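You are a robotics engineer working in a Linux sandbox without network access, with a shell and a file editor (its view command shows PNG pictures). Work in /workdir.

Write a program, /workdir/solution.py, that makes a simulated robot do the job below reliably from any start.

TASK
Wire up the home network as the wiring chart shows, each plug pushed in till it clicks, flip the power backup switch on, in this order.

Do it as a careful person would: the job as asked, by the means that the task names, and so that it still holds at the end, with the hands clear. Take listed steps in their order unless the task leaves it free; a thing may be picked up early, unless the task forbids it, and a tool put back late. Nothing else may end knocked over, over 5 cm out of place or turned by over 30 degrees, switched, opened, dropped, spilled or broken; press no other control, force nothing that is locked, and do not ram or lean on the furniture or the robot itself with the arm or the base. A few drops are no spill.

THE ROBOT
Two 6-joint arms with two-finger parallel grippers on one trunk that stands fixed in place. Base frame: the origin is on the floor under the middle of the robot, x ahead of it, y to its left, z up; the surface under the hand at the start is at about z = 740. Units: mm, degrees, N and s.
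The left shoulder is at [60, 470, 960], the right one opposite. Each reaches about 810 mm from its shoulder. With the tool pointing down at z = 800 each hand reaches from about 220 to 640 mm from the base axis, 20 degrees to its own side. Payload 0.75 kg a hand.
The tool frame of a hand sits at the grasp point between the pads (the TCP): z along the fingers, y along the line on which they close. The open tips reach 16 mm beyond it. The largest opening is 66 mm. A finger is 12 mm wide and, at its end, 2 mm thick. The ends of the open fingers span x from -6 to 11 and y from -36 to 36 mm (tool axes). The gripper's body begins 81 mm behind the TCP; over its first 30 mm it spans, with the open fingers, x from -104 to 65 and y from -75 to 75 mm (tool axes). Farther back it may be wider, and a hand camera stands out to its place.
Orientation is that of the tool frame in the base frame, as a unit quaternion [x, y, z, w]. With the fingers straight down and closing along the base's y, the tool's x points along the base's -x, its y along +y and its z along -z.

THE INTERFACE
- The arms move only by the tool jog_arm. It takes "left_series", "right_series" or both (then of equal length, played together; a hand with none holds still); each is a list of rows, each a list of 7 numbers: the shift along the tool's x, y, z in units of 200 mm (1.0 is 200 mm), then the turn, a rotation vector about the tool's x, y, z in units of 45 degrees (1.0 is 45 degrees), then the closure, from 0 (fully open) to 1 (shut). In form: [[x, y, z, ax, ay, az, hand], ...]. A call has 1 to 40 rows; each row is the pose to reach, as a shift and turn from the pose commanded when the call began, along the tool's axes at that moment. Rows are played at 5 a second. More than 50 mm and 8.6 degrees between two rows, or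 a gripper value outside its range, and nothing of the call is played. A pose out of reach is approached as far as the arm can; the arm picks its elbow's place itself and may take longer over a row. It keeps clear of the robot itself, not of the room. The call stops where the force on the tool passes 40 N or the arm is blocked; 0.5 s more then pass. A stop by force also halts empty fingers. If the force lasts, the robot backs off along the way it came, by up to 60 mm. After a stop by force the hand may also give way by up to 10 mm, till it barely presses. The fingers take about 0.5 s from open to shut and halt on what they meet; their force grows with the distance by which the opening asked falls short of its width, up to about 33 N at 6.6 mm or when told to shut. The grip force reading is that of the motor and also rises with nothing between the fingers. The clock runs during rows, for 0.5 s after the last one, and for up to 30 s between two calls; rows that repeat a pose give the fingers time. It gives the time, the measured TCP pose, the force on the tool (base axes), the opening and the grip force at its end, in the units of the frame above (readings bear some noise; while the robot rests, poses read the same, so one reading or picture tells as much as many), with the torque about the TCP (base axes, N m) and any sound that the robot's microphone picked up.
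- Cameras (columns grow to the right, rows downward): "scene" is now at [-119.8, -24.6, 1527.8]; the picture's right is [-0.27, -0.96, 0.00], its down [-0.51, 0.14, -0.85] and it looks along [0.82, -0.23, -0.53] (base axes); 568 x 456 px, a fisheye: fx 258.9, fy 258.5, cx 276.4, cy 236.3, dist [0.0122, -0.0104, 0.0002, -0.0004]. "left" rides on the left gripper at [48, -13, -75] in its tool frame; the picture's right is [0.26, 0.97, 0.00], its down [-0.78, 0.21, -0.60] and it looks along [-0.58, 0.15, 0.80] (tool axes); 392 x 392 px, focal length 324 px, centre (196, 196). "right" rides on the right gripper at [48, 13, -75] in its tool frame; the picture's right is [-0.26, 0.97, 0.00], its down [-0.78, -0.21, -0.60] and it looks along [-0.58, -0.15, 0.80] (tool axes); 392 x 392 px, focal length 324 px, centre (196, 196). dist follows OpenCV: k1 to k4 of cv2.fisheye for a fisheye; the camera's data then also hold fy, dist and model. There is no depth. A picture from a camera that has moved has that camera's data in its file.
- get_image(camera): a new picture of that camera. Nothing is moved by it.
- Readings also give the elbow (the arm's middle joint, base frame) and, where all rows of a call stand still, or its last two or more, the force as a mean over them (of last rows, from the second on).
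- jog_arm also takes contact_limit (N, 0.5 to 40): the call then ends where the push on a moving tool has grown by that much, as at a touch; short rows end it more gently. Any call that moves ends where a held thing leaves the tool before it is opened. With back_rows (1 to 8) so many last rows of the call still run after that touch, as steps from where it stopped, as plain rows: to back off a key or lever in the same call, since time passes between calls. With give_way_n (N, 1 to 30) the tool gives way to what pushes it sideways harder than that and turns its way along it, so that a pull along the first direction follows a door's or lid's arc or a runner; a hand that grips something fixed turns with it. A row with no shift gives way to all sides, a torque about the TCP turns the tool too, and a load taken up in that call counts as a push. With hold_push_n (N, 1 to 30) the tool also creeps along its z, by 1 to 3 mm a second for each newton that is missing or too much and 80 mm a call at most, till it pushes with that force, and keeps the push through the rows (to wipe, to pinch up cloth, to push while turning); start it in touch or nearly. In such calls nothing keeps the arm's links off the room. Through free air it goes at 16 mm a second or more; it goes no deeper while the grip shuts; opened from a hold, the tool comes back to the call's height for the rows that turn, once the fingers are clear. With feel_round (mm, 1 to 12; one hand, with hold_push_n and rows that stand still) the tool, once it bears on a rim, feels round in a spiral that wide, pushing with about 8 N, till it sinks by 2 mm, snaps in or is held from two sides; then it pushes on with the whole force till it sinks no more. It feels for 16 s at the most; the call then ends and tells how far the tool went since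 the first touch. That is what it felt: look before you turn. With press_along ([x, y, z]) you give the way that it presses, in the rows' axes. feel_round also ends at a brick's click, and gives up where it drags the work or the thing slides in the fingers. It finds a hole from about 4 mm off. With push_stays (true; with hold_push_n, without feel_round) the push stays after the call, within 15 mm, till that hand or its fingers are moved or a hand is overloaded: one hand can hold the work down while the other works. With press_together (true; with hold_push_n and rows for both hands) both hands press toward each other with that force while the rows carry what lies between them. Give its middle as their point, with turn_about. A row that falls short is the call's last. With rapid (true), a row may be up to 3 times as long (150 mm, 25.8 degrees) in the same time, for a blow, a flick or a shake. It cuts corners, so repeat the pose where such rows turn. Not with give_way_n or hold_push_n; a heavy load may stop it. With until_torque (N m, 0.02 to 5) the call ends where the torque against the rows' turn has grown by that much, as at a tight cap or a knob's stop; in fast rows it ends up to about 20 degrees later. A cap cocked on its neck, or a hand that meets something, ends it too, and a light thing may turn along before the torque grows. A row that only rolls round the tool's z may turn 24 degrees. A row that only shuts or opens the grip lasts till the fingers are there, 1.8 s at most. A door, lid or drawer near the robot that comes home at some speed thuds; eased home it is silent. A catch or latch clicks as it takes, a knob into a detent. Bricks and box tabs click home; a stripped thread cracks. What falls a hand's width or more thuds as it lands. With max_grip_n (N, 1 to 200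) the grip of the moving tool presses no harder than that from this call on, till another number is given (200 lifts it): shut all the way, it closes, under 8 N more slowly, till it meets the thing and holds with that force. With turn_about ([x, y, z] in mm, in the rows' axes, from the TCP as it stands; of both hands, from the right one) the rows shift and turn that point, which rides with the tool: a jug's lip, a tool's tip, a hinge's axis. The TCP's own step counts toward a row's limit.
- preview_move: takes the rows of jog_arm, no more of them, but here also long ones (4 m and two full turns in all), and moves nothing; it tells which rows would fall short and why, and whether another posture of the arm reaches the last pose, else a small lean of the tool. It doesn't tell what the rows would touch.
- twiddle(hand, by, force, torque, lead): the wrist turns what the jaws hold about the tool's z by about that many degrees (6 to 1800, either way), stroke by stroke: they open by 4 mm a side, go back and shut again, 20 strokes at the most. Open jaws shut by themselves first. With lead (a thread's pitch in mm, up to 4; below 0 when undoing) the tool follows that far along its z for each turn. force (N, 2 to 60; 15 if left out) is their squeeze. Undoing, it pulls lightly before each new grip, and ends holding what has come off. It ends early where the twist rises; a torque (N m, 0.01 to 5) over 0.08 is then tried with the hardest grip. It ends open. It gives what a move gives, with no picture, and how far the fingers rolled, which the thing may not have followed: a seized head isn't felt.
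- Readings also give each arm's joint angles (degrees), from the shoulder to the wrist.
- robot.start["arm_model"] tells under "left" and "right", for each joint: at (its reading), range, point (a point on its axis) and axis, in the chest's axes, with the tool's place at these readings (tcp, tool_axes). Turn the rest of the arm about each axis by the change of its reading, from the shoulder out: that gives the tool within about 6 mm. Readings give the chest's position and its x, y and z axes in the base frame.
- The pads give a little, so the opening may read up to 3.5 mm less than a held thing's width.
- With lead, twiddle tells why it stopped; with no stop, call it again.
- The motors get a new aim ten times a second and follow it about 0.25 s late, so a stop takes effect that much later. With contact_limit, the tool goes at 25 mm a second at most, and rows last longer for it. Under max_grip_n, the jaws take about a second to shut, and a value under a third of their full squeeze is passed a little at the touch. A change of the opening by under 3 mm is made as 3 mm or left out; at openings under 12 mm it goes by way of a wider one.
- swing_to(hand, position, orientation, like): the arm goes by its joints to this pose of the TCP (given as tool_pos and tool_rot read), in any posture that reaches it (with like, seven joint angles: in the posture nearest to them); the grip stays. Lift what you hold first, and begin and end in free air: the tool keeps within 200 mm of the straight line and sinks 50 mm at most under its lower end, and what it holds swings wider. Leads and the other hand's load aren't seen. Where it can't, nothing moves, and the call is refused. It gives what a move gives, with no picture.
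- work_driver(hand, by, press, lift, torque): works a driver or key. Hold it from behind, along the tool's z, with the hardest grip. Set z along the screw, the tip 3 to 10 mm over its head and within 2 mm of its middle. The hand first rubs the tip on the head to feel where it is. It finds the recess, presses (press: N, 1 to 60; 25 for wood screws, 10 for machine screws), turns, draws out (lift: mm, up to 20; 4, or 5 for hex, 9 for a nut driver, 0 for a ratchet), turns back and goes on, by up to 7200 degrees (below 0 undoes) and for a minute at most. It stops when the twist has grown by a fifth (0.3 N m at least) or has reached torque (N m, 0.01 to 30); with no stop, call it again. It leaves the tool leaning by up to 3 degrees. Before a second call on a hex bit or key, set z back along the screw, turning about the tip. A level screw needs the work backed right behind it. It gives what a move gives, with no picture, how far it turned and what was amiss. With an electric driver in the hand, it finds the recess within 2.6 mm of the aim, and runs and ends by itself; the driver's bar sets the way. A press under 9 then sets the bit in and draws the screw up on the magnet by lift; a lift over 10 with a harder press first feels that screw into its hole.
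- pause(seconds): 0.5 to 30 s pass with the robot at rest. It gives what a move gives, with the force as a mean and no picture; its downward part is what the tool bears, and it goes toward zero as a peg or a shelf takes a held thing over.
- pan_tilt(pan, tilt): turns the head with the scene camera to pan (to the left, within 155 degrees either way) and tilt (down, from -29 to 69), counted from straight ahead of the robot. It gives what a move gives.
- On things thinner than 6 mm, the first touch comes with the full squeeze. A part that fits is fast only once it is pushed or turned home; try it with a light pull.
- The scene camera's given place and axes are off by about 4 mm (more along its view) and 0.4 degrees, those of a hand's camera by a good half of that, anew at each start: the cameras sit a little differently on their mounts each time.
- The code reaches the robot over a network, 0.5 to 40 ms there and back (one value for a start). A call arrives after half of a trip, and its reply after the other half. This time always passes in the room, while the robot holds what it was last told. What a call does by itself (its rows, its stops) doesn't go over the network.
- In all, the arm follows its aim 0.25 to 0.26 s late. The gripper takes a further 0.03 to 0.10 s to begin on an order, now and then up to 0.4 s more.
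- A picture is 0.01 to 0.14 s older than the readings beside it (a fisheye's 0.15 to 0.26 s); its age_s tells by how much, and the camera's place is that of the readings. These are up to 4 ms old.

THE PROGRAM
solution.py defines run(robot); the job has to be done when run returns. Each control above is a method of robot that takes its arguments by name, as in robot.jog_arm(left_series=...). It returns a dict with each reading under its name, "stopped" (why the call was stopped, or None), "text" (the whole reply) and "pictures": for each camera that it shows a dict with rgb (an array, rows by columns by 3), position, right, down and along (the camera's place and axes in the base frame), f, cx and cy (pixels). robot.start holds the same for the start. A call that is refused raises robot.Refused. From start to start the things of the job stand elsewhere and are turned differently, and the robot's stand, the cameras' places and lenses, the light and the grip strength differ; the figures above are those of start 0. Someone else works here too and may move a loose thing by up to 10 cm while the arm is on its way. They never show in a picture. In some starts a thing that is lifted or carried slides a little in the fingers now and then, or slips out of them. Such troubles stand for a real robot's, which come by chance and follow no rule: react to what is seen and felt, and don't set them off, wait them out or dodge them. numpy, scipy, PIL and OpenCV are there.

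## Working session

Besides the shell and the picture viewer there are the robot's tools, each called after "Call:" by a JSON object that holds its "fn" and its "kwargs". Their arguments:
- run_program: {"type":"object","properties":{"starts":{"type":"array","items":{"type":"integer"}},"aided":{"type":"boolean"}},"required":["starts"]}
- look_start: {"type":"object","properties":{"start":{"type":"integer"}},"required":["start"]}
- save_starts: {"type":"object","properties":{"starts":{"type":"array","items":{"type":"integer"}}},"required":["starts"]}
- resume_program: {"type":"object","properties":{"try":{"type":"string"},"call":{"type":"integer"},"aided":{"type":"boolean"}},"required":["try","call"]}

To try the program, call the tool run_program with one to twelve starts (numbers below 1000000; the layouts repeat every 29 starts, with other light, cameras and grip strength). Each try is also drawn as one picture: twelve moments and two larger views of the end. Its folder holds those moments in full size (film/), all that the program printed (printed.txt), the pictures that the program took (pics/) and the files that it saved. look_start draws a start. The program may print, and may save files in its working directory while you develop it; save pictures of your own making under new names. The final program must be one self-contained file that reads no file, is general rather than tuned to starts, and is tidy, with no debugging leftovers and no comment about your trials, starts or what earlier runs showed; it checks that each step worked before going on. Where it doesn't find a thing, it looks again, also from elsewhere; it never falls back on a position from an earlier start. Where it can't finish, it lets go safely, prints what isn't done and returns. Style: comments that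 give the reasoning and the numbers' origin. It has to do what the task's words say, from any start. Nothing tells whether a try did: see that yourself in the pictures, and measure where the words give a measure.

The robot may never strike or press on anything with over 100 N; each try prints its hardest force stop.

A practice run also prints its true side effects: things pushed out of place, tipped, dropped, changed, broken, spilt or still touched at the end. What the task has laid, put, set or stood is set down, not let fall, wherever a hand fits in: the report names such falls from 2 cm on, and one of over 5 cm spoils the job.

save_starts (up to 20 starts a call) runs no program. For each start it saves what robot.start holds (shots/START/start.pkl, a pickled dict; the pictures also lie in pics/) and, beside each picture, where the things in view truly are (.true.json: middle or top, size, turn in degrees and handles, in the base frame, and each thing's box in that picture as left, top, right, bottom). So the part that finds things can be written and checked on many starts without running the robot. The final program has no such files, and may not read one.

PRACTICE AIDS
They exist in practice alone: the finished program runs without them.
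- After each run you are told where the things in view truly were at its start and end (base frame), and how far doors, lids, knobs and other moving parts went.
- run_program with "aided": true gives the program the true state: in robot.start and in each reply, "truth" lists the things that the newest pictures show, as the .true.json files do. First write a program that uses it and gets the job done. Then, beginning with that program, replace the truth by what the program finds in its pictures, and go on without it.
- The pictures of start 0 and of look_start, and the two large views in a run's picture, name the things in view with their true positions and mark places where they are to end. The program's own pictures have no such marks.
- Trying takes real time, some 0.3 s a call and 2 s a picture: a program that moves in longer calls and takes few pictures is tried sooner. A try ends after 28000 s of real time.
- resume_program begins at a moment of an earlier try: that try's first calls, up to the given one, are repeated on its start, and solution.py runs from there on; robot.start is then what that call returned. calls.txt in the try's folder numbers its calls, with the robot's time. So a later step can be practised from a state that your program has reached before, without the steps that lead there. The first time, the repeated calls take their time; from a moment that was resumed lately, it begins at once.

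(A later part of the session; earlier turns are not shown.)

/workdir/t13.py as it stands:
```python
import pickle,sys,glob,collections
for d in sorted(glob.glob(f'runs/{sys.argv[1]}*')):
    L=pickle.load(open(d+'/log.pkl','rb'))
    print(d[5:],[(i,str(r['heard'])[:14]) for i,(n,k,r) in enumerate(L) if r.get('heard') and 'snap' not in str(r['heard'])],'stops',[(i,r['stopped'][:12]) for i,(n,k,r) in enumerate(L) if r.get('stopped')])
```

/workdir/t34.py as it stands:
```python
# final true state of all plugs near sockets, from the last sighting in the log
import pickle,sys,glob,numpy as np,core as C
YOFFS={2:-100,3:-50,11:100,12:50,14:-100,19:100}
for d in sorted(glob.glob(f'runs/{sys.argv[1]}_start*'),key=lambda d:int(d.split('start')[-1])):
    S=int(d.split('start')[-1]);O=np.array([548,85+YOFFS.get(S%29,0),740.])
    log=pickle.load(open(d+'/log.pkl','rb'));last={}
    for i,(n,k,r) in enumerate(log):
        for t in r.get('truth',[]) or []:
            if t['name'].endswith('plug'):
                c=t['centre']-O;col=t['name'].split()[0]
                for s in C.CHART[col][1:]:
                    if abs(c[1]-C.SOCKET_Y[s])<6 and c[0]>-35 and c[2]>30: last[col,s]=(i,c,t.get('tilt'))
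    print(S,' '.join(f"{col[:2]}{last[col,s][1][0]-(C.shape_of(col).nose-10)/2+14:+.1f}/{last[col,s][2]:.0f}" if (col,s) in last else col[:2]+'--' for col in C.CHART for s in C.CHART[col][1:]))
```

```bash
cd /workdir && sed -n 471,910p src/p5_job.py
```

```text
    def plan_grasp(self, plug, socket, arms=None):
        """The cheapest grasp of a loose plug, or None."""
        boxes = obstacles(self.seated)
        ways = [(*way, socket) for way in self.inserters(plug.colour, socket)]
        ways += [(2 + abs(pitch - 26) / 100, arm, pitch, None) for arm in self.arms
                 for pitch in (26, 34, 42, 10, 0, -15)]
        # Right under a seated plug's cable, the fingers would push on that and loosen the plug.
        risk = 4 * any(plug.pose[0, 3] > -85 and abs(plug.pose[1, 3] - SOCKET_Y[taken]) < 22
                       for taken in self.seated)
        options = [(risk + cost + effort, arm, aim if low < CABLE else None, (pitch, along, low, room))
                   for cost, along, low, room in finger_places(plug)
                   for effort, arm, pitch, aim in ways if arm in (arms or self.arms)]
        for cost, arm, aim, how in sorted(options, key=lambda option: option[0]):
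            tool, opening = tool_at(plug, *how)
            if (arm.stretch(tool) < WRIST_REACH and not collides(tool, opening, boxes)
                    and arm.reaches(tool) and arm.reaches(pose((0, 0, 30)) @ tool, WRIST_REACH + 5)):
                return Grasp(cost, arm, tool, opening, aim)
        return None

    def choose(self, colour, close):
        """The end of a lead to take next, its socket and its grasp; None for what there isn't."""
        choices = [(100, None, None, None)]
        for plug in self.sighted(colour):
            socket, cost = self.socket_for(plug)
            grasp = self.plan_grasp(plug, socket)
            # A plug in the close view needs no second look.
            cost += (grasp.cost if grasp else 50) - .6 * (plug.view is close)
            choices.append((cost, plug, socket, grasp))
        return min(choices, key=lambda choice: choice[0])[1:]

    # ---- taking and laying down

    def take(self, plug, socket, grasp):
        """Grips a plug that has just been looked at, and lifts it.  Returns the grasp used."""
        arm, colour = grasp.arm, plug.colour
        # The view from above gave the plug's place.  One from the side tells its tilt, which has
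        # to be right within 3 degrees or the nose jams, and one from behind its roll.
        views = [plug.view]
        yaws = sorted(heading(plug.pose) + np.array([-65, 65]),
                      key=lambda yaw: abs(wrapped(yaw - arm.bearing(grasp.tool))))
        if self.face(plug.pose[:3, 3], 200, yaws, [arm], 0):
            views.append(self.observe())
        self.hover(arm, grasp.tool, 28)
        views.append(self.observe())
        lying, agreement = max((fit_lying(colour, views, plug.pose, 8, roll) for roll in (-15, 15)),
                               key=lambda fit: fit[1])
        if agreement < .7:
            raise Setback('the plug is no longer where it was')
        grasp = self.plan_grasp(plug._replace(pose=lying), socket, [arm])
        if grasp is None:
            raise Setback('the plug lies so that the hand can\'t take it')
        self.come_down(grasp, shape_of(colour).height)
        self.seize(colour, lying, socket)
        if plug.covered[ALONG > 0].any() or lying[0, 3] > -70:      # out from under what is over it
            arm.move(pose(turn(z=heading(lying)) @ (-25, 0, 6)) @ arm.tool, step=8)
        arm.move(pose((0, 0, 45)) @ arm.tool, step=12)
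        return grasp

    def hover(self, arm, tool, height):
        """Brings a hand over a pose.  It comes shut, so no raised cable gets between the fingers."""
        self.use(arm)
        arm.grip(2)
        arm.travel(pose((0, 0, height)) @ tool, 90)

    def come_down(self, grasp, height):
        """Opens the fingers just over the top of a thing, and lowers them beside it."""
        arm, up = grasp.arm, np.cross(grasp.tool[:3, 1], np.cross((0, 0, 1), grasp.tool[:3, 1]))
        arm.move(pose(up * (height + 5)) @ grasp.tool)
        arm.nudge(difference(pose(up * (height + 2.5)) @ grasp.tool, arm.tool))
        arm.grip(grasp.opening)
        arm.nudge(difference(pose(up * (height - 1)) @ grasp.tool, arm.tool))
        free = arm.support
        for above in np.linspace(height - 1, 0, 4)[1:]:
            if arm.support < free + 8:
                arm.nudge(difference(pose(up * above) @ grasp.tool, arm.tool) * [.5, .5, 1, .5, .5, .5])
        for _ in range(3):              # fingers that bear on the table can't shut
            if arm.support > free + 8:
                arm.nudge(np.r_[up, 0, 0, 0])
        arm.lag = np.clip(arm.lag, -SLACK, SLACK)

    def seize(self, colour, plug, socket):
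        arm = self.active
        arm.grip(0)
        # The pads give by about 1 mm.  A wider grip has caught a cable as well.
        if not -2.5 < arm.opening - shape_of(colour).width < 1:
            raise Setback(f'the fingers closed to {arm.opening:.1f} mm on the plug')
        # The fingers have centred the plug and turned it into their plane.
        seen = inverse(arm.tool) @ plug
        tilt = np.degrees(np.arctan2(-seen[2, 0], seen[0, 0]))
        gripped = pose(seen[:3, 3] * [1, 0, 1], turn(y=tilt))
        self.held = Held(colour, gripped, gripped, socket, plug)

    def holding(self):
        return self.held and self.active.opening > shape_of(self.held.colour).width - 3.5

    def check_grip(self):
        """Measures the held plug anew, and makes sure that it still sits as it was gripped."""
        arm, colour, gripped = self.active, self.held.colour, self.held.gripped
        if not self.holding():
            raise Setback('the plug slipped out of the fingers')
        view = self.observe()
        plug, agreement = fit_held(colour, view, arm.tool @ gripped)
        if agreement < .75:
            plug, agreement = fit_held(colour, view, arm.tool @ gripped, 5)
        self.held = self.held._replace(pose=inverse(arm.tool) @ plug)
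        slip = difference(self.held.pose, gripped)
        if agreement < .6 or np.linalg.norm(slip[:3]) > 4 or np.linalg.norm(slip[3:]) > 8:
            raise Setback('the plug has shifted in the fingers')

    def free_spot(self):
        """A clear place where the held plug can be laid, and taken again for its socket.

        A cable that is bent or pushed together throws its plug about, so the plug is swung round
        the lead's middle, about 170 mm behind where it lay.
        """
        arm, (colour, held, _, socket, plug) = self.active, self.held
        grip = inverse(held)
        mess = cv2.blur(self.clutter(colour), (39, 61)) + 2 * cv2.blur(self.clutter(colour), (23, 41))
        ways = self.inserters(colour, socket)
        ways = [way for way in ways if way[0] < ways[0][0] + .3]
        bend = apply(plug, (-170, 0, 0))
        fixed = [anchor[1] for anchor in self.anchors(colour)]
        spots = []
        for x, y in lattice(np.arange(-280, -75, 10), np.arange(-400, 400, 8), [0])[:, :2].astype(int):
            natural = np.degrees(np.arctan2(y - bend[1], x - bend[0]))
            cost = (20 * mess[x - PLAN[0, 0, 0], y - PLAN[0, 0, 1]] + abs(x + 130) / 300
                    + (abs(y - plug[1, 3]) + abs(y - SOCKET_Y[socket])) / 300
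                    + abs(np.hypot(x - bend[0], y - bend[1]) - 170) / (60 if fixed else 200)
                    + sum(2 * ramp(np.hypot(x, y - end), 190, 130) for end in fixed))
            spots += [(cost + abs(off) / (40 if fixed else 200), (x, y), natural + off)
                      for off in (-40, -20, 0, 20, 40)]
        for _, place, yaw in sorted(spots):
            spot = pose((*place, shape_of(colour).height / 2), turn(z=yaw))
            if (arm.stretch(spot @ grip) < WRIST_REACH and any(
                    other.stretch(spot @ hold(colour, pitch)) < WRIST_REACH - 20 for _, other, pitch in ways)
                    and arm.reaches(spot @ grip)):
                return spot
        return pose((-230, self.middle + 30 * arm.side, shape_of(colour).height / 2))

    def lay_down(self, spot):
        arm = self.active
        tool = spot @ inverse(self.held.pose)
        tool = pose((0, 0, max(0, .8 - lowest_tip(tool, 0)))) @ tool
        arm.travel(pose((0, 0, 20)) @ tool, 80)
        arm.move(pose((0, 0, 5)) @ tool, step=6)
        arm.move(tool, step=3)
        self.let_go()

    def let_go(self):
        """Opens the fingers and rises; if a cable holds them back, it tries to slip it off."""
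        arm, self.held = self.active, None
        for opening, aside in ((arm.opening + 12, 0), (45, 0), (14, 20), (14, -40)):
            arm.grip(opening)
            try:
                if aside:
                    arm.move(pose((0, aside, 0)) @ arm.tool, step=8)
                arm.move(pose((-8, 0, 50)) @ arm.tool, step=12)
                return
            except Setback:
                continue
        raise Setback(f'the {arm.hand} hand is caught')

    # ---- plugging in

    def push(self, offset):
        """One try at the socket with the tip set off by (y, z).  Returns how it ended, and where."""
        arm, (colour, held, _, socket, _) = self.active, self.held
        nose = shape_of(colour).nose
        tip = held @ pose((BODY / 2 + nose, 0, 0))
        mouth = np.array([0, SOCKET_Y[socket], SOCKET_Z])
        goal = pose(mouth + (0, *offset))
        # Once all joints have taken up their slack in a run-up, small steps stay within 0.5 mm.
        arm.move(pose((-24, 0, 0)) @ goal @ inverse(tip))
        slack = []
        for _ in range(20):
            off = difference(arm.tool @ tip, goal)
            if off[0] > (-2.2 if np.hypot(*off[1:3]) < .9 else -1):
                break
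            if not arm.nudge(np.r_[3.5 if off[0] < -8 else 1.5 if off[0] < -2.2 else .6, -.4 * off[1:]]):
                return 'blocked', None
            slack.append(arm.lag)
        if np.hypot(*off[1:3]) > 1.3 or len(slack) < 3:
            return 'blocked', None
        slack, force, landed = np.mean(slack[-3:], 0), 0.0, None
        clicks = arm.heard.count('snap')
        # A nose that has gone in askew jams, and is freed by rocking the plug about its tip.
        tilt, tilts = 0, [2, 4, 6, 3, 0, -2, -4, -6, -3, 0]
        for _ in range(50):
            before = (arm.tool @ tip)[:3, 3]
            # Outside, the tip is steered to the goal; inside, the socket guides it.
            aside = (goal[:3, 3] - before) * [0, .5, .5] * (before[0] < 1.2)
            target = pose(before + aside + (1.2, 0, 0), turn(y=tilt)) @ inverse(tip)
            going = arm.press(target, slack, (force, 0, 0), before)
            now = (arm.tool @ tip)[:3, 3] - mouth
            if landed is None and now[0] > -.3:
                landed = now[1:]
            if arm.heard.count('snap') > clicks:
                if going:               # a last push, to be sure that it is all the way in
                    arm.press(pose((.6, 0, 0)) @ arm.tool, slack, (min(force, 12), 0, 0), before)
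                break
            # On a device's front the tip gives by under 1 mm; with 11 N it is 4 mm into a socket.
            if not going or not tilts or (now[0] < 2.4 and force > 11):
                break
            if force > 19 and now[0] - before[0] < .5:
                tilt = tilts.pop(0)
            # The arm's spring is about 2.6 N per mm: what the step fell short is asked as force.
            # Sockets take up to 19 N, and with the joints' friction 40 N stop the arm.
            force = np.clip(force + 2.6 * (1.2 - (now[0] - before[0])), 0, 21)
        arm.aim(arm.angles)
        clicked = arm.heard.count('snap') > clicks and now[0] > nose - 7
        return 'home' if clicked else 'missed' if now[0] < 2.4 else 'stuck', now[1:] if landed is None else landed

    def back_off(self):
        arm = self.active
        arm.move(pose((-8, 0, 0)) @ arm.tool, step=2)
        away = -BODY / 2 - shape_of(self.held.colour).nose - 42 - (arm.tool @ self.held.pose)[0, 3]
        arm.move(pose((away, 0, 0)) @ arm.tool, step=6)

    def plug_in(self):
        """Pushes the held plug home.  After a miss the likeliest place left is tried next."""
        arm, colour, socket = self.active, self.held.colour, self.held.socket
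        places = lattice(np.arange(-5, 5.1, .25), np.arange(-6, 6.1, .25), [0])[:, :2]
        belief = (1 + (places ** 2 / [1.0, 1.7]).sum(1) / 3) ** -2.5

        def catches(landed):            # a socket's funnel takes a tip that is 1.5 mm off
            return ramp(np.abs(places - landed).max(1), 2.0, 1.0)

        offset, endings = np.zeros(2), Counter()
        while endings.total() < 9 and endings['stuck'] < 2 and endings['missed'] < 5:
            self.check_grip()
            tool = home(socket) @ inverse(self.held.pose)
            if not arm.reaches(tool, 600) or collides(tool, arm.opening, obstacles([]), -1):
                raise Setback('the plug has tipped in the fingers')
            ending, landed = self.push(offset)
            if ending == 'home':
                self.seated[socket] = colour
                self.let_go()
                return
            endings[ending] += 1
            if ending != 'blocked':
                belief = belief * (1 - (.9 if ending == 'missed' else .3) * catches(landed))
                offset = max(places[::7], key=lambda place: belief @ catches(place))
            self.back_off()
        raise Setback('the plug would not go in')

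    def handle(self, plug, socket, grasp):
        """Takes a plug and plugs it in or lays it down, then looks where its lead has got to.

        Tells whether all went as planned.
        """
        arm, colour, went_well = grasp.arm, plug.colour, True
        places = [other.pose[:2, 3] for other in self.sighted(colour) if other is not plug]
        try:
            grasp = self.take(plug, socket, grasp)
            if self.liftable(colour):
                places.insert(0, self.lift_out())
            if grasp.socket:
                before = pose((-shape_of(colour).nose - 42, 0, 0)) @ home(socket)
                arm.travel(before @ inverse(self.held.pose), 90)
                self.plug_in()
        except Setback as setback:
            print(f'{colour} plug: {setback}')
            went_well = False
        self.forget(colour)
        if socket not in self.seated:
            places[:0] = self.put_down() + [plug.pose[:2, 3]]
        # An end that is dragged follows the other one.
        between = (plug.pose[1, 3] + SOCKET_Y[socket]) / 2
        self.search(colour, places + [(-130, between), (-220, plug.pose[1, 3])])
        return went_well

    def put_down(self):
        """Empties the working hand and lifts it.  Returns the place of a plug that it let go."""
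        arm = self.active
        if self.holding():
            spot = self.free_spot()
            try:
                self.lay_down(spot)
                return [spot[:2, 3]]
            except Setback as setback:  # then it goes down right where it is
                print(f'Setback: {setback}')
                arm.move(pose((0, 0, min(0, 3 - lowest_tip(arm.tool, 0)))) @ arm.tool, step=6)
        places = [arm.tool[:2, 3]] if self.held else []
        if self.held or arm.tool[2, 3] < 60:
            self.let_go()
        return places

    def wire(self, colour):
        """Works on one lead till both its ends are in, or till it seems no use."""
        sweeps, tugs, swings, mishaps, drags_tried, close = 0, 0, 0, 0, Counter(), None
        for _ in range(24):
            if not self.open_sockets(colour) or sweeps > 2 or self.popped():
                return
            plug, socket, grasp = self.choose(colour, close)
            ready = self.liftable(colour) and grasp and grasp.cost < 5 and mishaps < 2
            if not ready and self.make_room(colour, drags_tried):
                continue
            if plug is None and self.anchors(colour) and swings < sweeps:
                swings += 1
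                if self.swing(colour):
                    continue
            if plug and not ready and tugs < 3 and (
                    grasp is None or mishaps > 1 or (plug.view is close and self.caught(plug, socket))):
                tugs, mishaps = tugs + 1, 0
                if self.tug(plug, socket):
                    continue
            if grasp is None:
                self.sweep(colour, (0, -40, 40)[sweeps])
                sweeps += 1
            elif plug.view is close:
                mishaps += not self.handle(plug, socket, grasp)
            else:                       # things move, so a plug is taken only after a close look
                close = self.look(plug.pose[:3, 3], 190, [heading(plug.pose)], [grasp.arm])
                self.loose = [other for other in self.loose if other is not plug]

    # ---- checking

    def popped(self):
        return any('pop' in arm.heard for arm in self.arms)

    def inspect(self):
        """Looks at every plug in its socket; one that has come out has to be plugged in again."""
        for arm in self.arms:
            arm.heard = ''
        view = None
        for socket in sorted(self.seated, key=lambda socket: -self.active.side * SOCKET_Y[socket]):
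            colour, fits = self.seated[socket], [(home(socket), 0)]
            for yaw in (None, 0, 35, -35):      # at first, the last picture may do
                if yaw is not None and self.face(home(socket)[:3, 3] - (0, 40 * self.active.side, 0), 190, [yaw]):
                    view = self.observe(sockets_too=True)
                if view and view.shows(home(socket)):
                    fits.append(fit_seated(colour, view, home(socket)))
                    if fits[-1][1] > .7 and fits[-1][0][0, 3] > -BODY / 2 - 2:
                        break
            else:
                plug, agreement = max(fits, key=lambda fit: fit[1])
                if agreement < .5:
                    del self.seated[socket]
                elif plug[0, 3] < -BODY / 2 - 2:
                    self.reseat(socket, plug)
                    view = None

    def reseat(self, socket, plug):
        """Takes a plug that hangs half out of its socket and pushes it home again."""
        colour = self.seated.pop(socket)
        _, arm, pitch = self.inserters(colour, socket)[0]
        shape = shape_of(colour)
        grasp = Grasp(0, arm, plug @ hold(colour, pitch), shape.width + 10, socket)
        self.hover(arm, grasp.tool, 40)
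        self.come_down(grasp, shape.height)
        self.seize(colour, plug, socket)
        self.back_off()
        self.plug_in()

    def wire_all(self):
        """Wires lead after lead.  The sockets are inspected at the end, and after any pop."""
        self.survey()
        tries, inspected = Counter(), False
        for _ in range(40):
            todo = [colour for colour in CHART if self.open_sockets(colour) and tries[colour] < 3]
            try:
                if self.popped() or not (todo or inspected):
                    self.inspect()
                    inspected = True
                elif todo:
                    tries[todo[0]] += 1
                    inspected = False
                    self.wire(todo[0])
                else:
                    return
            except Setback as setback:
                print(f'Setback: {setback}')
                self.put_down()

    # ---- the switch

    def switch_is_on(self):
        """Tells by the red mark, which rises by 3 mm; seen from a low angle that shifts it."""
        arm = self.active
        if not self.face(MARK_ON, 170, [0], [arm], 20):
            raise Setback('the switch can\'t be looked at')
        rgb = arm.picture()
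        arm.orient(rgb, arm.unhidden())
        pixels = project(arm.camera, lattice(np.arange(58, 74, .25), np.arange(154, 166, .25), [75]))
        colours = sample(rgb.astype(np.float32), pixels[None])[0] + 8
        red = np.log(colours[:, 0] / colours[:, 1])
        weight = np.clip(red - (np.median(red) + red.max()) / 2, 0, None) + 1e-9
        off, on = np.linalg.norm(project(arm.camera, [MARK_OFF, MARK_ON]) - weight @ pixels / weight.sum(), axis=1)
        return on < off

    def flip_switch(self):
        """Presses the rocker's near end down with the shut fingertips, mm by mm, till it clicks."""
        arm = self.arms[0]
        self.use(arm)
        # Pitched like this, the tips touch with one corner and the hand stays off the chart.
        tool = tool_pose((0, 0, 0), 0, 25)
        tool = pose(ROCKER - apply(tool, FINGER[2])) @ tool
        self.switch_is_on()             # its picture lets the arm learn this posture
        for _ in range(3):
            arm.travel(pose((0, 0, 25)) @ tool)
            arm.grip(0)
            arm.move(pose((0, 0, 9)) @ tool, step=6)
            arm.nudge(difference(pose((0, 0, 6)) @ tool, arm.tool))
            clicks = arm.heard.count('click')
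            for _ in range(12):         # 6 mm of way, then at most 15 N on the arm's spring
                step = difference(tool, arm.tool) / 2
                if not arm.nudge(np.r_[step[:2], -1, step[3:]]) or arm.heard.count('click') > clicks:
                    break
            arm.move(pose((0, 0, 30)) @ arm.tool, step=8)
            self.switched = self.switch_is_on()
            if self.switched:
                return

    def withdraw(self):
        """Lays down whatever is held and takes the working hand away from the table."""
        if self.active:
            self.put_down()
            self.park(self.active)


def run(robot):
    job = Job(robot)
    try:
        job.prepare()
        job.wire_all()
        if len(job.seated) == 2 * len(CHART):   # the power comes on only when all is wired
            job.flip_switch()
    except Setback as setback:
        print(f'Stopped: {setback}')
    try:
        job.withdraw()
    except Setback as setback:
        print(f'The hand could not be withdrawn: {setback}')
    undone = [f'{colour} lead to {device} {label}' for colour in CHART
              for device, label in job.open_sockets(colour)] + ['power backup switch'] * (not job.switched)
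    print('Not done: ' + ', '.join(undone) if undone else 'All leads are plugged in and the switch is on.')
```

Call:
{"fn": "run_program", "kwargs": {"starts": [3,19,16,2,9,11,14,18], "aided": true}}

```text
start 3: the program ran to its end; ended at 1566 s after 1030 calls; force stops 1, the hardest at 40 N; side effects: none; picture: runs/033_start3/film.png
truly, at the start (base frame, mm): yellow network lead middle [316.0, 170.0, 743.0]; yellow network plug middle [448.0, 197.0, 746.0], turned -92.0 degrees; yellow network plug middle [447.0, 135.0, 746.0], turned -92.0 degrees; orange power lead middle [416.0, -25.0, 743.0]; orange power plug middle [477.0, 52.0, 746.0], turned -56.0 degrees; orange power plug middle [511.0, 1.0, 746.0], turned -56.0 degrees; black power lead middle [385.0, 285.0, 743.0]; black power plug middle [480.0, 313.0, 746.0], turned -92.0 degrees; black power plug middle [478.0, 251.0, 746.0], turned -92.0 degrees; blue network lead middle [413.0, -236.0, 744.0]; blue network plug middle [510.0, -222.0, 746.0], turned -111.0 degrees; blue network plug middle [520.0, -291.0, 746.0], turned -103.0 degrees; purple usb lead middle [265.0, -336.0, 743.0]; purple usb plug middle [367.0, -300.0, 745.0], turned -87.0 degrees; purple usb plug middle [370.0, -362.0, 745.0], turned -87.0 degrees; green audio lead middle [385.0, -176.0, 744.0]
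truly, at the end (base frame, mm): yellow network lead middle [424.0, 208.0, 762.0]; orange power lead middle [442.0, 253.0, 767.0]; orange power plug middle [534.0, 220.0, 780.0], turned 90.0 degrees; black power lead middle [441.0, 136.0, 765.0]; blue network lead middle [433.0, -46.0, 762.0]; purple usb lead middle [434.0, -202.0, 760.0]; green audio lead middle [443.0, -273.0, 765.0]; green audio plug middle [536.0, -357.0, 780.0], turned 90.0 degrees; power backup switch middle [606.0, 195.0, 811.0], turned to 10.9 degrees (shut -11.0, open 11.0); blue tape gun middle [412.0, 564.0, 769.0], turned 10.0 degrees; memory module middle [400.0, -665.0, 769.0], turned -90.0 degrees; memory module middle [444.0, -665.0, 769.0], turned -90.0 degrees; network card middle [484.0, -662.0, 778.0], turned -90.0 degrees; graphics card middle [540.0, -664.0, 782.0], turned -90.0 degrees; slotted foam holder middle [518.0, -665.0, 754.0], turned -90.0 degrees; disk drive middle [588.0, -665.0, 786.0], turned -90.0 degrees
truly, parts that move: power backup switch turns from -11 (shut) to 11 (open) degrees: -11 at the start, -11 to 10.9 on the way, 10.9 at the end
orange plug: the fingers closed to 12.8 mm on the plug
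All leads are plugged in and the switch is on.

start 19: the program ran to its end; ended at 1716 s after 1061 calls; force stops 0; side effects: none; picture: runs/033_start19/film.png
truly, at the start (base frame, mm): yellow network lead middle [354.0, 322.0, 743.0]; yellow network plug middle [489.0, 319.0, 746.0], turned -105.0 degrees; yellow network plug middle [473.0, 259.0, 746.0], turned -105.0 degrees; orange power lead middle [370.0, 131.0, 743.0]; orange power plug middle [465.0, 161.0, 746.0], turned -54.0 degrees; black power lead middle [429.0, 503.0, 743.0]; black power plug middle [508.0, 564.0, 746.0], turned -70.0 degrees; black power plug middle [529.0, 505.0, 746.0], turned -70.0 degrees; blue network lead middle [367.0, -15.0, 743.0]; blue network plug middle [476.0, 2.0, 746.0], turned -98.0 degrees; blue network plug middle [468.0, -60.0, 746.0], turned -98.0 degrees; purple usb lead middle [278.0, -166.0, 743.0]; purple usb plug middle [377.0, -121.0, 745.0], turned -82.0 degrees; purple usb plug middle [386.0, -183.0, 745.0], turned -82.0 degrees; green audio lead middle [291.0, 68.0, 744.0]; green audio plug middle [389.0, 139.0, 746.0], turned -68.0 degrees
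truly, at the end (base frame, mm): yellow network lead middle [426.0, 347.0, 760.0]; yellow network plug middle [535.0, 488.0, 780.0], turned -89.0 degrees; orange power lead middle [443.0, 371.0, 756.0]; orange power plug middle [533.0, 440.0, 780.0], turned 93.0 degrees; orange power plug middle [508.0, 345.0, 751.0], turned -90.0 degrees; black power lead middle [447.0, 282.0, 781.0]; blue network lead middle [433.0, 109.0, 761.0]; purple usb lead middle [434.0, -53.0, 761.0]; green audio lead middle [429.0, -111.0, 760.0]; memory module middle [400.0, -515.0, 769.0], turned -90.0 degrees; memory module middle [444.0, -515.0, 769.0], turned -90.0 degrees; network card middle [484.0, -512.0, 778.0], turned -90.0 degrees; graphics card middle [540.0, -514.0, 782.0], turned -90.0 degrees; slotted foam holder middle [518.0, -515.0, 754.0], turned -90.0 degrees; disk drive middle [588.0, -515.0, 786.0], turned -90.0 degrees; disk drive middle [634.0, -515.0, 786.0], turned -90.0 degrees
truly, parts that move: power backup switch turns from -11 (shut) to 11 (open) degrees: -11 at the start, -11 to -11 on the way, -11 at the end
green plug: the left hand fell short of its aim
Setback: the left hand fell short of its aim
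Not done: orange lead to power backup 9V, power backup switch

start 16: the program ran to its end; ended at 1251 s after 867 calls; force stops 0; side effects: none; picture: runs/033_start16/film.png
truly, at the start (base frame, mm): yellow network lead middle [349.0, 262.0, 744.0]; yellow network plug middle [475.0, 287.0, 746.0], turned -95.0 degrees; yellow network plug middle [484.0, 229.0, 746.0], turned -93.0 degrees; orange power lead middle [435.0, 53.0, 743.0]; orange power plug middle [499.0, 34.0, 746.0], turned -92.0 degrees; orange power plug middle [497.0, -28.0, 746.0], turned -92.0 degrees; black power lead middle [361.0, 337.0, 744.0]; black power plug middle [434.0, 406.0, 746.0], turned -64.0 degrees; black power plug middle [458.0, 349.0, 746.0], turned -64.0 degrees; blue network lead middle [271.0, -195.0, 744.0]; blue network plug middle [359.0, -121.0, 746.0], turned -60.0 degrees; blue network plug middle [359.0, -157.0, 747.0], turned -46.0 degrees; purple usb lead middle [311.0, -254.0, 744.0]; purple usb plug middle [420.0, -238.0, 745.0], turned -95.0 degrees; purple usb plug middle [408.0, -290.0, 745.0], turned -93.0 degrees; green audio lead middle [298.0, 37.0, 743.0]
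truly, at the end (base frame, mm): yellow network lead middle [427.0, 248.0, 759.0]; orange power lead middle [462.0, 347.0, 771.0]; orange power plug middle [534.0, 270.0, 780.0], turned -90.0 degrees; black power lead middle [441.0, 186.0, 769.0]; blue network lead middle [436.0, -13.0, 765.0]; purple usb lead middle [440.0, -125.0, 766.0]; green audio lead middle [427.0, -221.0, 762.0]; green audio plug middle [536.0, -307.0, 780.0], turned -90.0 degrees; power backup switch middle [606.0, 245.0, 811.0], turned to 11.0 degrees (shut -11.0, open 11.0); memory module middle [400.0, -615.0, 769.0], turned -90.0 degrees; blue tape gun middle [412.0, 614.0, 769.0], turned 10.0 degrees; memory module middle [444.0, -615.0, 769.0], turned -90.0 degrees; network card middle [484.0, -612.0, 778.0], turned -90.0 degrees; graphics card middle [540.0, -614.0, 782.0], turned -90.0 degrees; slotted foam holder middle [518.0, -615.0, 754.0], turned -90.0 degrees; disk drive middle [588.0, -615.0, 786.0], turned -90.0 degrees
truly, parts that move: power backup switch turns from -11 (shut) to 11 (open) degrees: -11 at the start, -11 to 11 on the way, 11 at the end
All leads are plugged in and the switch is on.

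start 2: the program ran to its end; ended at 1256 s after 867 calls; force stops 0; side effects: none; picture: runs/033_start2/film.png
truly, at the start (base frame, mm): yellow network lead middle [334.0, 132.0, 743.0]; yellow network plug middle [469.0, 127.0, 746.0], turned -106.0 degrees; yellow network plug middle [452.0, 67.0, 746.0], turned -106.0 degrees; orange power lead middle [413.0, 3.0, 743.0]; orange power plug middle [511.0, 14.0, 746.0], turned -102.0 degrees; orange power plug middle [499.0, -47.0, 746.0], turned -102.0 degrees; black power lead middle [419.0, 359.0, 743.0]; black power plug middle [517.0, 369.0, 746.0], turned -103.0 degrees; black power plug middle [504.0, 309.0, 746.0], turned -103.0 degrees; blue network lead middle [324.0, -277.0, 743.0]; blue network plug middle [430.0, -245.0, 746.0], turned -90.0 degrees; blue network plug middle [430.0, -307.0, 746.0], turned -90.0 degrees; purple usb lead middle [404.0, -394.0, 743.0]; purple usb plug middle [495.0, -335.0, 745.0], turned -74.0 degrees; purple usb plug middle [513.0, -395.0, 745.0], turned -74.0 degrees; green audio lead middle [387.0, -126.0, 743.0]
truly, at the end (base frame, mm): yellow network lead middle [426.0, 148.0, 759.0]; orange power lead middle [441.0, 205.0, 764.0]; orange power plug middle [534.0, 170.0, 779.0], turned -90.0 degrees; black power lead middle [441.0, 87.0, 765.0]; blue network lead middle [433.0, -92.0, 761.0]; purple usb lead middle [434.0, -253.0, 760.0]; purple usb plug middle [533.0, -315.0, 779.0], turned -90.0 degrees; green audio lead middle [427.0, -321.0, 760.0]; green audio plug middle [536.0, -407.0, 780.0], turned -90.0 degrees; power backup switch middle [606.0, 145.0, 811.0], turned to 11.0 degrees (shut -11.0, open 11.0); blue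 tape gun middle [412.0, 514.0, 769.0], turned 10.0 degrees; memory module middle [400.0, -715.0, 769.0], turned -90.0 degrees; memory module middle [444.0, -715.0, 769.0], turned -90.0 degrees; network card middle [484.0, -712.0, 778.0], turned -90.0 degrees; graphics card middle [540.0, -714.0, 782.0], turned -90.0 degrees; brown carton back bottom flap middle [289.0, 765.0, 751.0], turned to 0.0 degrees (shut 90.0, open 0.0)
truly, parts that move: power backup switch turns from -11 (shut) to 11 (open) degrees: -11 at the start, -11 to 11 on the way, 11 at the end; brown carton back bottom flap turns from 90 (shut) to 0 (open) degrees: 0 at the start, 0 to 0 on the way, 0 at the end; brown carton back top flap turns from 90 (shut) to 0 (open) degrees: 0 at the start, 0 to 0 on the way, 0 at the end; brown carton back wall turns from 90 (shut) to 0 (open) degrees: 178 at the start, 178 to 178 on the way, 178 at the end
All leads are plugged in and the switch is on.

start 9: the program ran to its end; ended at 1373 s after 920 calls; force stops 0; side effects: none; picture: runs/033_start9/film.png
truly, at the start (base frame, mm): yellow network lead middle [306.0, 147.0, 743.0]; yellow network plug middle [420.0, 219.0, 746.0], turned -71.0 degrees; yellow network plug middle [440.0, 160.0, 746.0], turned -71.0 degrees; orange power lead middle [406.0, 29.0, 743.0]; orange power plug middle [474.0, 100.0, 746.0], turned -62.0 degrees; orange power plug middle [503.0, 46.0, 746.0], turned -62.0 degrees; black power lead middle [433.0, 486.0, 743.0]; blue network lead middle [324.0, -141.0, 743.0]; blue network plug middle [434.0, -138.0, 746.0], turned -105.0 degrees; blue network plug middle [418.0, -198.0, 746.0], turned -106.0 degrees; purple usb lead middle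 [377.0, -228.0, 743.0]; green audio lead middle [388.0, -100.0, 746.0]; green audio plug middle [474.0, -21.0, 745.0], turned -56.0 degrees; green audio plug middle [509.0, -72.0, 745.0], turned -56.0 degrees; power backup switch middle [606.0, 245.0, 811.0], turned to -11.0 degrees (shut -11.0, open 11.0)
truly, at the end (base frame, mm): yellow network lead middle [426.0, 248.0, 759.0]; orange power lead middle [441.0, 303.0, 770.0]; orange power plug middle [534.0, 270.0, 779.0], turned 89.0 degrees; black power lead middle [441.0, 185.0, 765.0]; blue network lead middle [433.0, 8.0, 761.0]; purple usb lead middle [434.0, -153.0, 761.0]; green audio lead middle [428.0, -228.0, 762.0]; power backup switch middle [606.0, 245.0, 811.0], turned to 11.0 degrees (shut -11.0, open 11.0); memory module middle [400.0, -615.0, 769.0], turned -90.0 degrees; memory module middle [444.0, -615.0, 769.0], turned -90.0 degrees; blue tape gun middle [412.0, 614.0, 769.0], turned 10.0 degrees; network card middle [484.0, -612.0, 778.0], turned -90.0 degrees; graphics card middle [540.0, -614.0, 782.0], turned -90.0 degrees; slotted foam holder middle [518.0, -615.0, 754.0], turned -90.0 degrees; disk drive middle [588.0, -615.0, 786.0], turned -90.0 degrees; disk drive middle [634.0, -615.0, 786.0], turned -90.0 degrees
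truly, parts that move: power backup switch turns from -11 (shut) to 11 (open) degrees: -11 at the start, -11 to 11 on the way, 11 at the end
All leads are plugged in and the switch is on.

start 11: the program ran to its end; ended at 1393 s after 945 calls; force stops 0; side effects: none; picture: runs/033_start11/film.png
truly, at the start (base frame, mm): yellow network lead middle [316.0, 356.0, 743.0]; yellow network plug middle [451.0, 356.0, 746.0], turned -101.0 degrees; yellow network plug middle [437.0, 296.0, 746.0], turned -104.0 degrees; orange power lead middle [328.0, 133.0, 747.0]; orange power plug middle [355.0, 235.0, 746.0], turned -32.0 degrees; orange power plug middle [427.0, 169.0, 746.0], turned -53.0 degrees; black power lead middle [428.0, 418.0, 743.0]; black power plug middle [500.0, 486.0, 746.0], turned -65.0 degrees; black power plug middle [527.0, 430.0, 746.0], turned -65.0 degrees; blue network lead middle [333.0, -9.0, 743.0]; blue network plug middle [444.0, -4.0, 746.0], turned -104.0 degrees; blue network plug middle [429.0, -65.0, 746.0], turned -104.0 degrees; purple usb lead middle [412.0, -163.0, 743.0]; purple usb plug middle [519.0, -144.0, 745.0], turned -97.0 degrees; purple usb plug middle [512.0, -206.0, 745.0], turned -97.0 degrees; green audio lead middle [327.0, 136.0, 743.0]
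truly, at the end (base frame, mm): yellow network lead middle [427.0, 349.0, 758.0]; orange power lead middle [441.0, 406.0, 764.0]; orange power plug middle [533.0, 370.0, 779.0], turned -90.0 degrees; black power lead middle [442.0, 284.0, 762.0]; blue network lead middle [431.0, 112.0, 767.0]; purple usb lead middle [434.0, -48.0, 761.0]; green audio lead middle [438.0, -106.0, 775.0]; power backup switch middle [606.0, 345.0, 811.0], turned to 11.0 degrees (shut -11.0, open 11.0); memory module middle [400.0, -515.0, 769.0], turned -90.0 degrees; memory module middle [444.0, -515.0, 769.0], turned -90.0 degrees; network card middle [484.0, -512.0, 778.0], turned -90.0 degrees; graphics card middle [540.0, -514.0, 782.0], turned -90.0 degrees; slotted foam holder middle [518.0, -515.0, 754.0], turned -90.0 degrees; disk drive middle [588.0, -515.0, 786.0], turned -90.0 degrees; disk drive middle [634.0, -515.0, 786.0], turned -90.0 degrees; blue tape gun middle [412.0, 714.0, 769.0], turned 10.0 degrees
truly, parts that move: power backup switch turns from -11 (shut) to 11 (open) degrees: -11 at the start, -11 to 11 on the way, 11 at the end
All leads are plugged in and the switch is on.

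start 14: the program ran to its end; ended at 1213 s after 836 calls; force stops 0; side effects: none; picture: runs/033_start14/film.png
truly, at the start (base frame, mm): yellow network lead middle [366.0, 152.0, 743.0]; yellow network plug middle [501.0, 181.0, 746.0], turned -97.0 degrees; yellow network plug middle [492.0, 119.0, 746.0], turned -97.0 degrees; orange power lead middle [436.0, 98.0, 749.0]; orange power plug middle [498.0, 24.0, 746.0], turned -124.0 degrees; black power lead middle [294.0, 212.0, 743.0]; black power plug middle [377.0, 265.0, 746.0], turned -76.0 degrees; black power plug middle [393.0, 205.0, 746.0], turned -76.0 degrees; blue network lead middle [329.0, -226.0, 743.0]; blue network plug middle [436.0, -253.0, 746.0], turned -120.0 degrees; blue network plug middle [405.0, -306.0, 746.0], turned -120.0 degrees; purple usb lead middle [364.0, -437.0, 743.0]; green audio lead middle [268.0, -41.0, 743.0]; green audio plug middle [379.0, 8.0, 745.0], turned -81.0 degrees; green audio plug middle [388.0, -54.0, 745.0], turned -81.0 degrees; power backup switch middle [606.0, 145.0, 811.0], turned to -11.0 degrees (shut -11.0, open 11.0)
truly, at the end (base frame, mm): yellow network lead middle [426.0, 145.0, 759.0]; orange power lead middle [443.0, 204.0, 770.0]; orange power plug middle [534.0, 170.0, 780.0], turned -90.0 degrees; black power lead middle [442.0, 92.0, 758.0]; blue network lead middle [433.0, -92.0, 761.0]; purple usb lead middle [434.0, -253.0, 761.0]; purple usb plug middle [533.0, -315.0, 779.0], turned -90.0 degrees; green audio lead middle [458.0, -300.0, 768.0]; green audio plug middle [536.0, -407.0, 780.0], turned -90.0 degrees; power backup switch middle [606.0, 145.0, 811.0], turned to 11.0 degrees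 (shut -11.0, open 11.0); blue tape gun middle [412.0, 514.0, 769.0], turned 10.0 degrees; memory module middle [400.0, -715.0, 769.0], turned -90.0 degrees; memory module middle [444.0, -715.0, 769.0], turned -90.0 degrees; network card middle [484.0, -712.0, 778.0], turned -90.0 degrees; graphics card middle [540.0, -714.0, 782.0], turned -90.0 degrees; slotted foam holder middle [518.0, -715.0, 754.0], turned -90.0 degrees
truly, parts that move: power backup switch turns from -11 (shut) to 11 (open) degrees: -11 at the start, -11 to 11 on the way, 11 at the end; brown carton back bottom flap turns from 90 (shut) to 0 (open) degrees: 0 at the start, 0 to 0 on the way, 0 at the end; brown carton back wall turns from 90 (shut) to 0 (open) degrees: 178 at the start, 178 to 178 on the way, 178 at the end; brown carton back top flap turns from 90 (shut) to 0 (open) degrees: 0 at the start, 0 to 0 on the way, 0 at the end
All leads are plugged in and the switch is on.

start 18: the program ran to its end; ended at 1279 s after 872 calls; force stops 0; side effects: none; picture: runs/033_start18/film.png
truly, at the start (base frame, mm): yellow network lead middle [369.0, 235.0, 743.0]; yellow network plug middle [502.0, 213.0, 746.0], turned -113.0 degrees; yellow network plug middle [478.0, 155.0, 746.0], turned -113.0 degrees; orange power lead middle [390.0, 8.0, 744.0]; orange power plug middle [439.0, 86.0, 746.0], turned -53.0 degrees; orange power plug middle [491.0, 41.0, 746.0], turned -60.0 degrees; black power lead middle [373.0, 345.0, 743.0]; black power plug middle [446.0, 412.0, 746.0], turned -66.0 degrees; black power plug middle [472.0, 356.0, 746.0], turned -66.0 degrees; blue network lead middle [339.0, -147.0, 743.0]; blue network plug middle [450.0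, -140.0, 746.0], turned -103.0 degrees; blue network plug middle [436.0, -201.0, 746.0], turned -103.0 degrees; purple usb lead middle [356.0, -255.0, 743.0]; purple usb plug middle [465.0, -256.0, 745.0], turned -107.0 degrees; purple usb plug middle [446.0, -316.0, 745.0], turned -107.0 degrees; green audio lead middle [326.0, -4.0, 743.0]
truly, at the end (base frame, mm): yellow network lead middle [427.0, 248.0, 758.0]; orange power lead middle [442.0, 306.0, 765.0]; orange power plug middle [534.0, 270.0, 780.0], turned -90.0 degrees; black power lead middle [441.0, 186.0, 765.0]; blue network lead middle [433.0, 9.0, 761.0]; purple usb lead middle [434.0, -152.0, 761.0]; green audio lead middle [427.0, -220.0, 761.0]; green audio plug middle [536.0, -307.0, 780.0], turned -90.0 degrees; power backup switch middle [606.0, 245.0, 811.0], turned to 10.9 degrees (shut -11.0, open 11.0); memory module middle [400.0, -615.0, 769.0], turned -90.0 degrees; memory module middle [444.0, -615.0, 769.0], turned -90.0 degrees; blue tape gun middle [412.0, 614.0, 769.0], turned 10.0 degrees; network card middle [484.0, -612.0, 778.0], turned -90.0 degrees; graphics card middle [540.0, -614.0, 782.0], turned -90.0 degrees; slotted foam holder middle [518.0, -615.0, 754.0], turned -90.0 degrees; disk drive middle [588.0, -615.0, 786.0], turned -90.0 degrees
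truly, parts that move: power backup switch turns from -11 (shut) to 11 (open) degrees: -11 at the start, -11 to 10.9 on the way, 10.9 at the end
All leads are plugged in and the switch is on.
```

```bash
cd /workdir && python tr.py 033; python t34.py 033; python t13.py 033 | cut -c1-300
```

```text
033_start2 [866] H 12 m 1 b 1
   [580] purple [-62 -340] yaw -40 x0.0 right p22 -300 room [14 14] cov 0 end 2 [-40 0 -2] m m H
   [705] DRAG green from call 677 right [(-231, -73, 64), (-323, -41, 67), (-326, -273, 127)] -> [(-167, -163, 42), (-229, -116, 46)]
   [852] CHECK gr-0.3/0.90 pu-0.2/0.99 gr0.4/0.93 pu0.7/0.97 bl1.3/0.98 bl1.1/0.98 ye0.1/0.94 bl1.3/0.84 bl1.6/0.87 or0.4/0.89 or0.1/0.96 ye-0.0/0.98 12
   [854] SWITCH False 
   [866] SWITCH True click
033_start3 [1029] H 13 m 2 b 1
   [302] orange [-36 -33] yaw 34 x0.0 right p26 None room [14 14] cov 0 end 1 [33 5 -6] lay LIFT (-243, -105, 70, 0) (-138, 136, 60, -20) [-200 -80] lay [-260 128] 89
   [410] orange [-175 99] yaw -77 x0.0 left p22 None room [3 14] cov 0 end 2 [-77 1 16] !fingers closed to 12.8 mm on
   [749] DRAG green from call 720 right [(-228, -28, 60), (-320, 30, 54), (-325, -301, 141)] -> [(-156, -184, 66), (-180, -184, 29)]
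   [773] CHECK pop pu-0.2/0.97 pu0.4/0.94 bl1.3/0.94 bl0.0/0.00 bl0.0/0.00 bl0.0/0.00 ye-0.9/0.94 bl1.0/0.83 bl0.5/0.87 or0.3/0.92 or0.4/0.98 ye-0.7/0.98 9
   [773] SWEEP blue 0 n=3
   [1013] CHECK gr-0.3/0.89 pu-0.1/0.99 gr1.5/0.96 pu1.3/0.93 bl1.1/0.97 bl0.9/0.94 ye-1.1/0.93 bl0.9/0.83 bl0.2/0.86 or0.5/0.95 or0.3/0.98 ye-0.6/0.99 12
   [1015] SWITCH False 
   [1029] SWITCH True click
033_start9 [919] H 12 m 1 b 1
   [319] orange [-44 -39] yaw 29 x0.0 right p34 None room [14 14] cov 0 end 1 [28 1 -2] lay LIFT (-243, -154, 70, 0) (-138, 87, 60, -20) [-200 -129] lay [-230 88] 77
   [502] DRAG purple from call 473 right off [(-235, -277, 70), (-247, -272, 70), (-253, -392, 110)] -> [(-105, -308, 16), (-66, -378, 14)]
   [505] blue [-116 -224] yaw -16 x0.0 right p26 None room [2 14] cov 0 end 1 [-16 2 -1] lay [-130 -96] 8
   [905] CHECK gr-0.3/0.91 pu0.1/0.95 gr0.9/0.99 pu1.1/0.94 bl0.8/0.92 bl0.7/0.96 ye-0.2/0.98 bl1.0/0.80 bl-0.1/0.82 or-0.2/0.95 or0.5/0.98 ye0.2/0.99 12
   [907] SWITCH False 
   [919] SWITCH True click
033_start11 [944] H 12 m 3 b 2
   [527] purple [-28 -329] yaw -6 x0.0 right p26 None room [14 14] cov 0 end 1 [-6 2 -2] lay [-130 -176] 23
   [691] green [-103 -53] yaw -16 x0.5 left p26 None room [14 14] cov 0 end 1 [-16 0 -1] lay LIFT (-243, -125, -70, 0) (-138, -366, -60, -20) [-200 -150] lay [-160 -312] -57
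   [795] green [-286 -217] yaw 104 x0.0 right p42 -219 room [14 14] cov 0 end 2 [103 0 -12] m b m H
   [928] CHECK gr1.6/0.94 pu0.3/0.98 gr2.1/0.95 pu1.5/0.92 bl1.9/0.95 bl0.9/0.97 ye0.5/0.94 bl0.3/0.82 bl-0.1/0.82 or-0.1/0.97 or0.4/0.99 ye0.7/0.99 12
   [930] SWITCH False 
   [944] SWITCH True click
033_start14 [835] H 12 m 0 b 1
   [818] CHECK gr0.1/0.91 pu-0.5/0.96 gr-0.1/0.98 pu0.6/0.98 bl0.8/0.97 bl0.7/0.97 ye-3.6/0.95 ye-0.8/0.96 bl-0.2/0.83 bl1.5/0.92 or1.2/0.87 or0.6/0.95 ye0.1/0.97 12
   [820] SWITCH False 
   [835] SWITCH True click
033_start16 [866] H 12 m 2 b 0
   [484] blue [-57 -101] yaw 13 x0.0 right p26 None room [14 14] cov 0 end 2 [13 1 -2] lay [-140 8] 60
   [517] blue [-141 10] yaw 60 x0.0 left p26 -22 room [14 14] cov 0 end 2 [60 3 4] m m H
   [848] CHECK gr0.0/0.97 pu-0.3/0.98 gr0.7/0.98 pu0.7/0.96 bl1.0/0.97 bl0.7/0.93 ye0.0/0.98 bl0.8/0.83 bl0.3/0.82 or0.5/0.97 or0.5/0.99 ye1.0/0.99 12
   [850] SWITCH False 
   [866] SWITCH True click
033_start18 [871] H 12 m 2 b 2
   [422] blue [-100 -226] yaw -13 x0.0 right p26 None room [14 14] cov 0 end 1 [-13 2 -2] lay [-140 -64] 24
   [854] CHECK gr0.0/0.95 pu0.0/0.98 gr0.8/0.99 pu0.4/0.96 bl0.7/0.98 bl1.0/0.95 ye-0.2/0.96 bl-0.2/0.82 bl0.6/0.84 or0.4/0.97 or1.9/0.95 ye0.5/0.98 12
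   [856] SWITCH False 
   [871] SWITCH True click
033_start19 [1060] H 13 m 1 b 1
   [270] DRAG orange from call 244 left off [(-196, -99, -1), (-243, -144, -1), (-252, 119, -106)] -> [(-135, 13, -59), (-206, -5, -61)]
   [302] DRAG orange from call 271 left off [(-250, 131, -138), (-254, 138, -138), (-257, 411, 199)] -> [(-156, 273, -51), (-191, 306, -57)]
   [309] SWEEP black 0 n=9
   [714] green [-266 31] yaw -120 x0.0 left p26 None room [14 14] cov 0 end 1 [-120 2 3] lay [-220 -240] -95
   [772] CHECK pop ye-0.3/0.98 or0.0/0.00 or0.0/0.00 or0.0/0.00 or0.0/0.00 or0.0/0.00 or0.0/0.00 or0.0/0.00 or0.0/0.00 bl0.4/0.91 bl-0.7/0.85 ye0.6/0.96 bl0.7/0.97 bl1.1/0.96 pu0.3/0.97 pu0.2/0.98 8
   [772] SWEEP orange 0 n=4
   [836] DRAG swings orange from call 837 [] None -> []
   [836] SWEEP orange -40 n=5
   [849] DRAG swings orange from call 850 [] None -> []
   [849] SWEEP orange 40 n=4
   [855] SWEEP orange 0 n=4
   [862] DRAG swings orange from call 863 [] None -> []
   [862] SWEEP orange -40 n=4
   [867] DRAG swings orange from call 868 [] None -> []
   [867] SWEEP orange 40 n=4
   [878] green [-213 -40] yaw 8 x0.0 left p26 None room [14 14] cov 0 end 1 [9 3 -1] lay LIFT (-243, -119, -70, 0) (-138, -360, -60, -20) [-200 -144] lay [-190 -312] -74
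   [1060] CHECK gr0.5/0.94 pu0.1/0.98 gr1.1/0.93 pu-0.6/0.94 bl1.1/0.95 bl0.5/0.95 ye0.5/0.96 bl-0.6/0.88 bl-0.6/0.88 or-0.5/0.98 ye0.1/0.97 11
2 ye-0.5/91 ye-0.5/90 bl-1.0/92 bl+0.0/92 or+0.0/92 or+0.0/92 bl-0.5/90 bl-0.5/92 pu-0.5/92 pu-0.5/93 gr+0.0/92 gr+0.0/91
3 ye-0.5/89 ye-1.5/90 bl-1.0/93 bl+0.0/91 or+0.0/92 or+0.0/91 bl-0.5/91 bl-0.5/91 pu-0.5/92 pu-0.5/92 gr+0.0/91 gr+0.0/90
9 ye-0.5/91 ye-0.5/91 bl-1.0/93 bl+0.0/90 or+0.0/92 or+0.0/92 bl-0.5/91 bl-0.5/92 pu-0.5/91 pu-0.5/91 gr+0.0/92 gr+0.0/91
11 ye-0.5/90 ye-0.5/91 bl+0.0/92 bl+0.0/91 or+0.0/93 or-1.0/92 bl-1.5/88 bl-0.5/88 pu-0.5/91 pu-0.5/93 gr+0.0/90 gr+0.0/90
14 ye-0.5/91 ye-0.5/91 bl-1.0/93 bl-1.0/93 or+0.0/90 or+0.0/90 bl-0.5/91 bl-0.5/91 pu-0.5/91 pu-0.5/92 gr+0.0/91 gr+0.0/90
16 ye+0.5/90 ye-0.5/90 bl+0.0/90 bl+0.0/90 or+0.0/90 or+0.0/90 bl-1.5/87 bl-0.5/88 pu-0.5/90 pu-0.5/90 gr+0.0/92 gr+0.0/91
18 ye-0.5/90 ye-0.5/91 bl+0.0/91 bl+0.0/91 or+0.0/90 or+0.0/90 bl-0.5/91 bl-0.5/90 pu-0.5/91 pu-0.5/93 gr+0.0/90 gr+0.0/90
19 ye-0.5/91 ye-0.5/90 bl-1.0/90 bl-1.0/93 or-1.0/90 or+0.0/92 bl-0.5/91 bl+0.5/90 pu-0.5/92 pu-0.5/92 gr+0.0/91 gr+0.0/90
033_start11 [(940, 'click')] stops []
033_start14 [(831, 'click')] stops []
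033_start16 [(319, 'thud'), (862, 'click')] stops []
033_start18 [(867, 'click')] stops []
033_start19 [(737, 'pop, pop')] stops []
033_start2 [(862, 'click')] stops []
033_start3 [(739, 'pop'), (1025, 'click')] stops [(425, 'stopped in r')]
033_start9 [(915, 'click')] stops []
```

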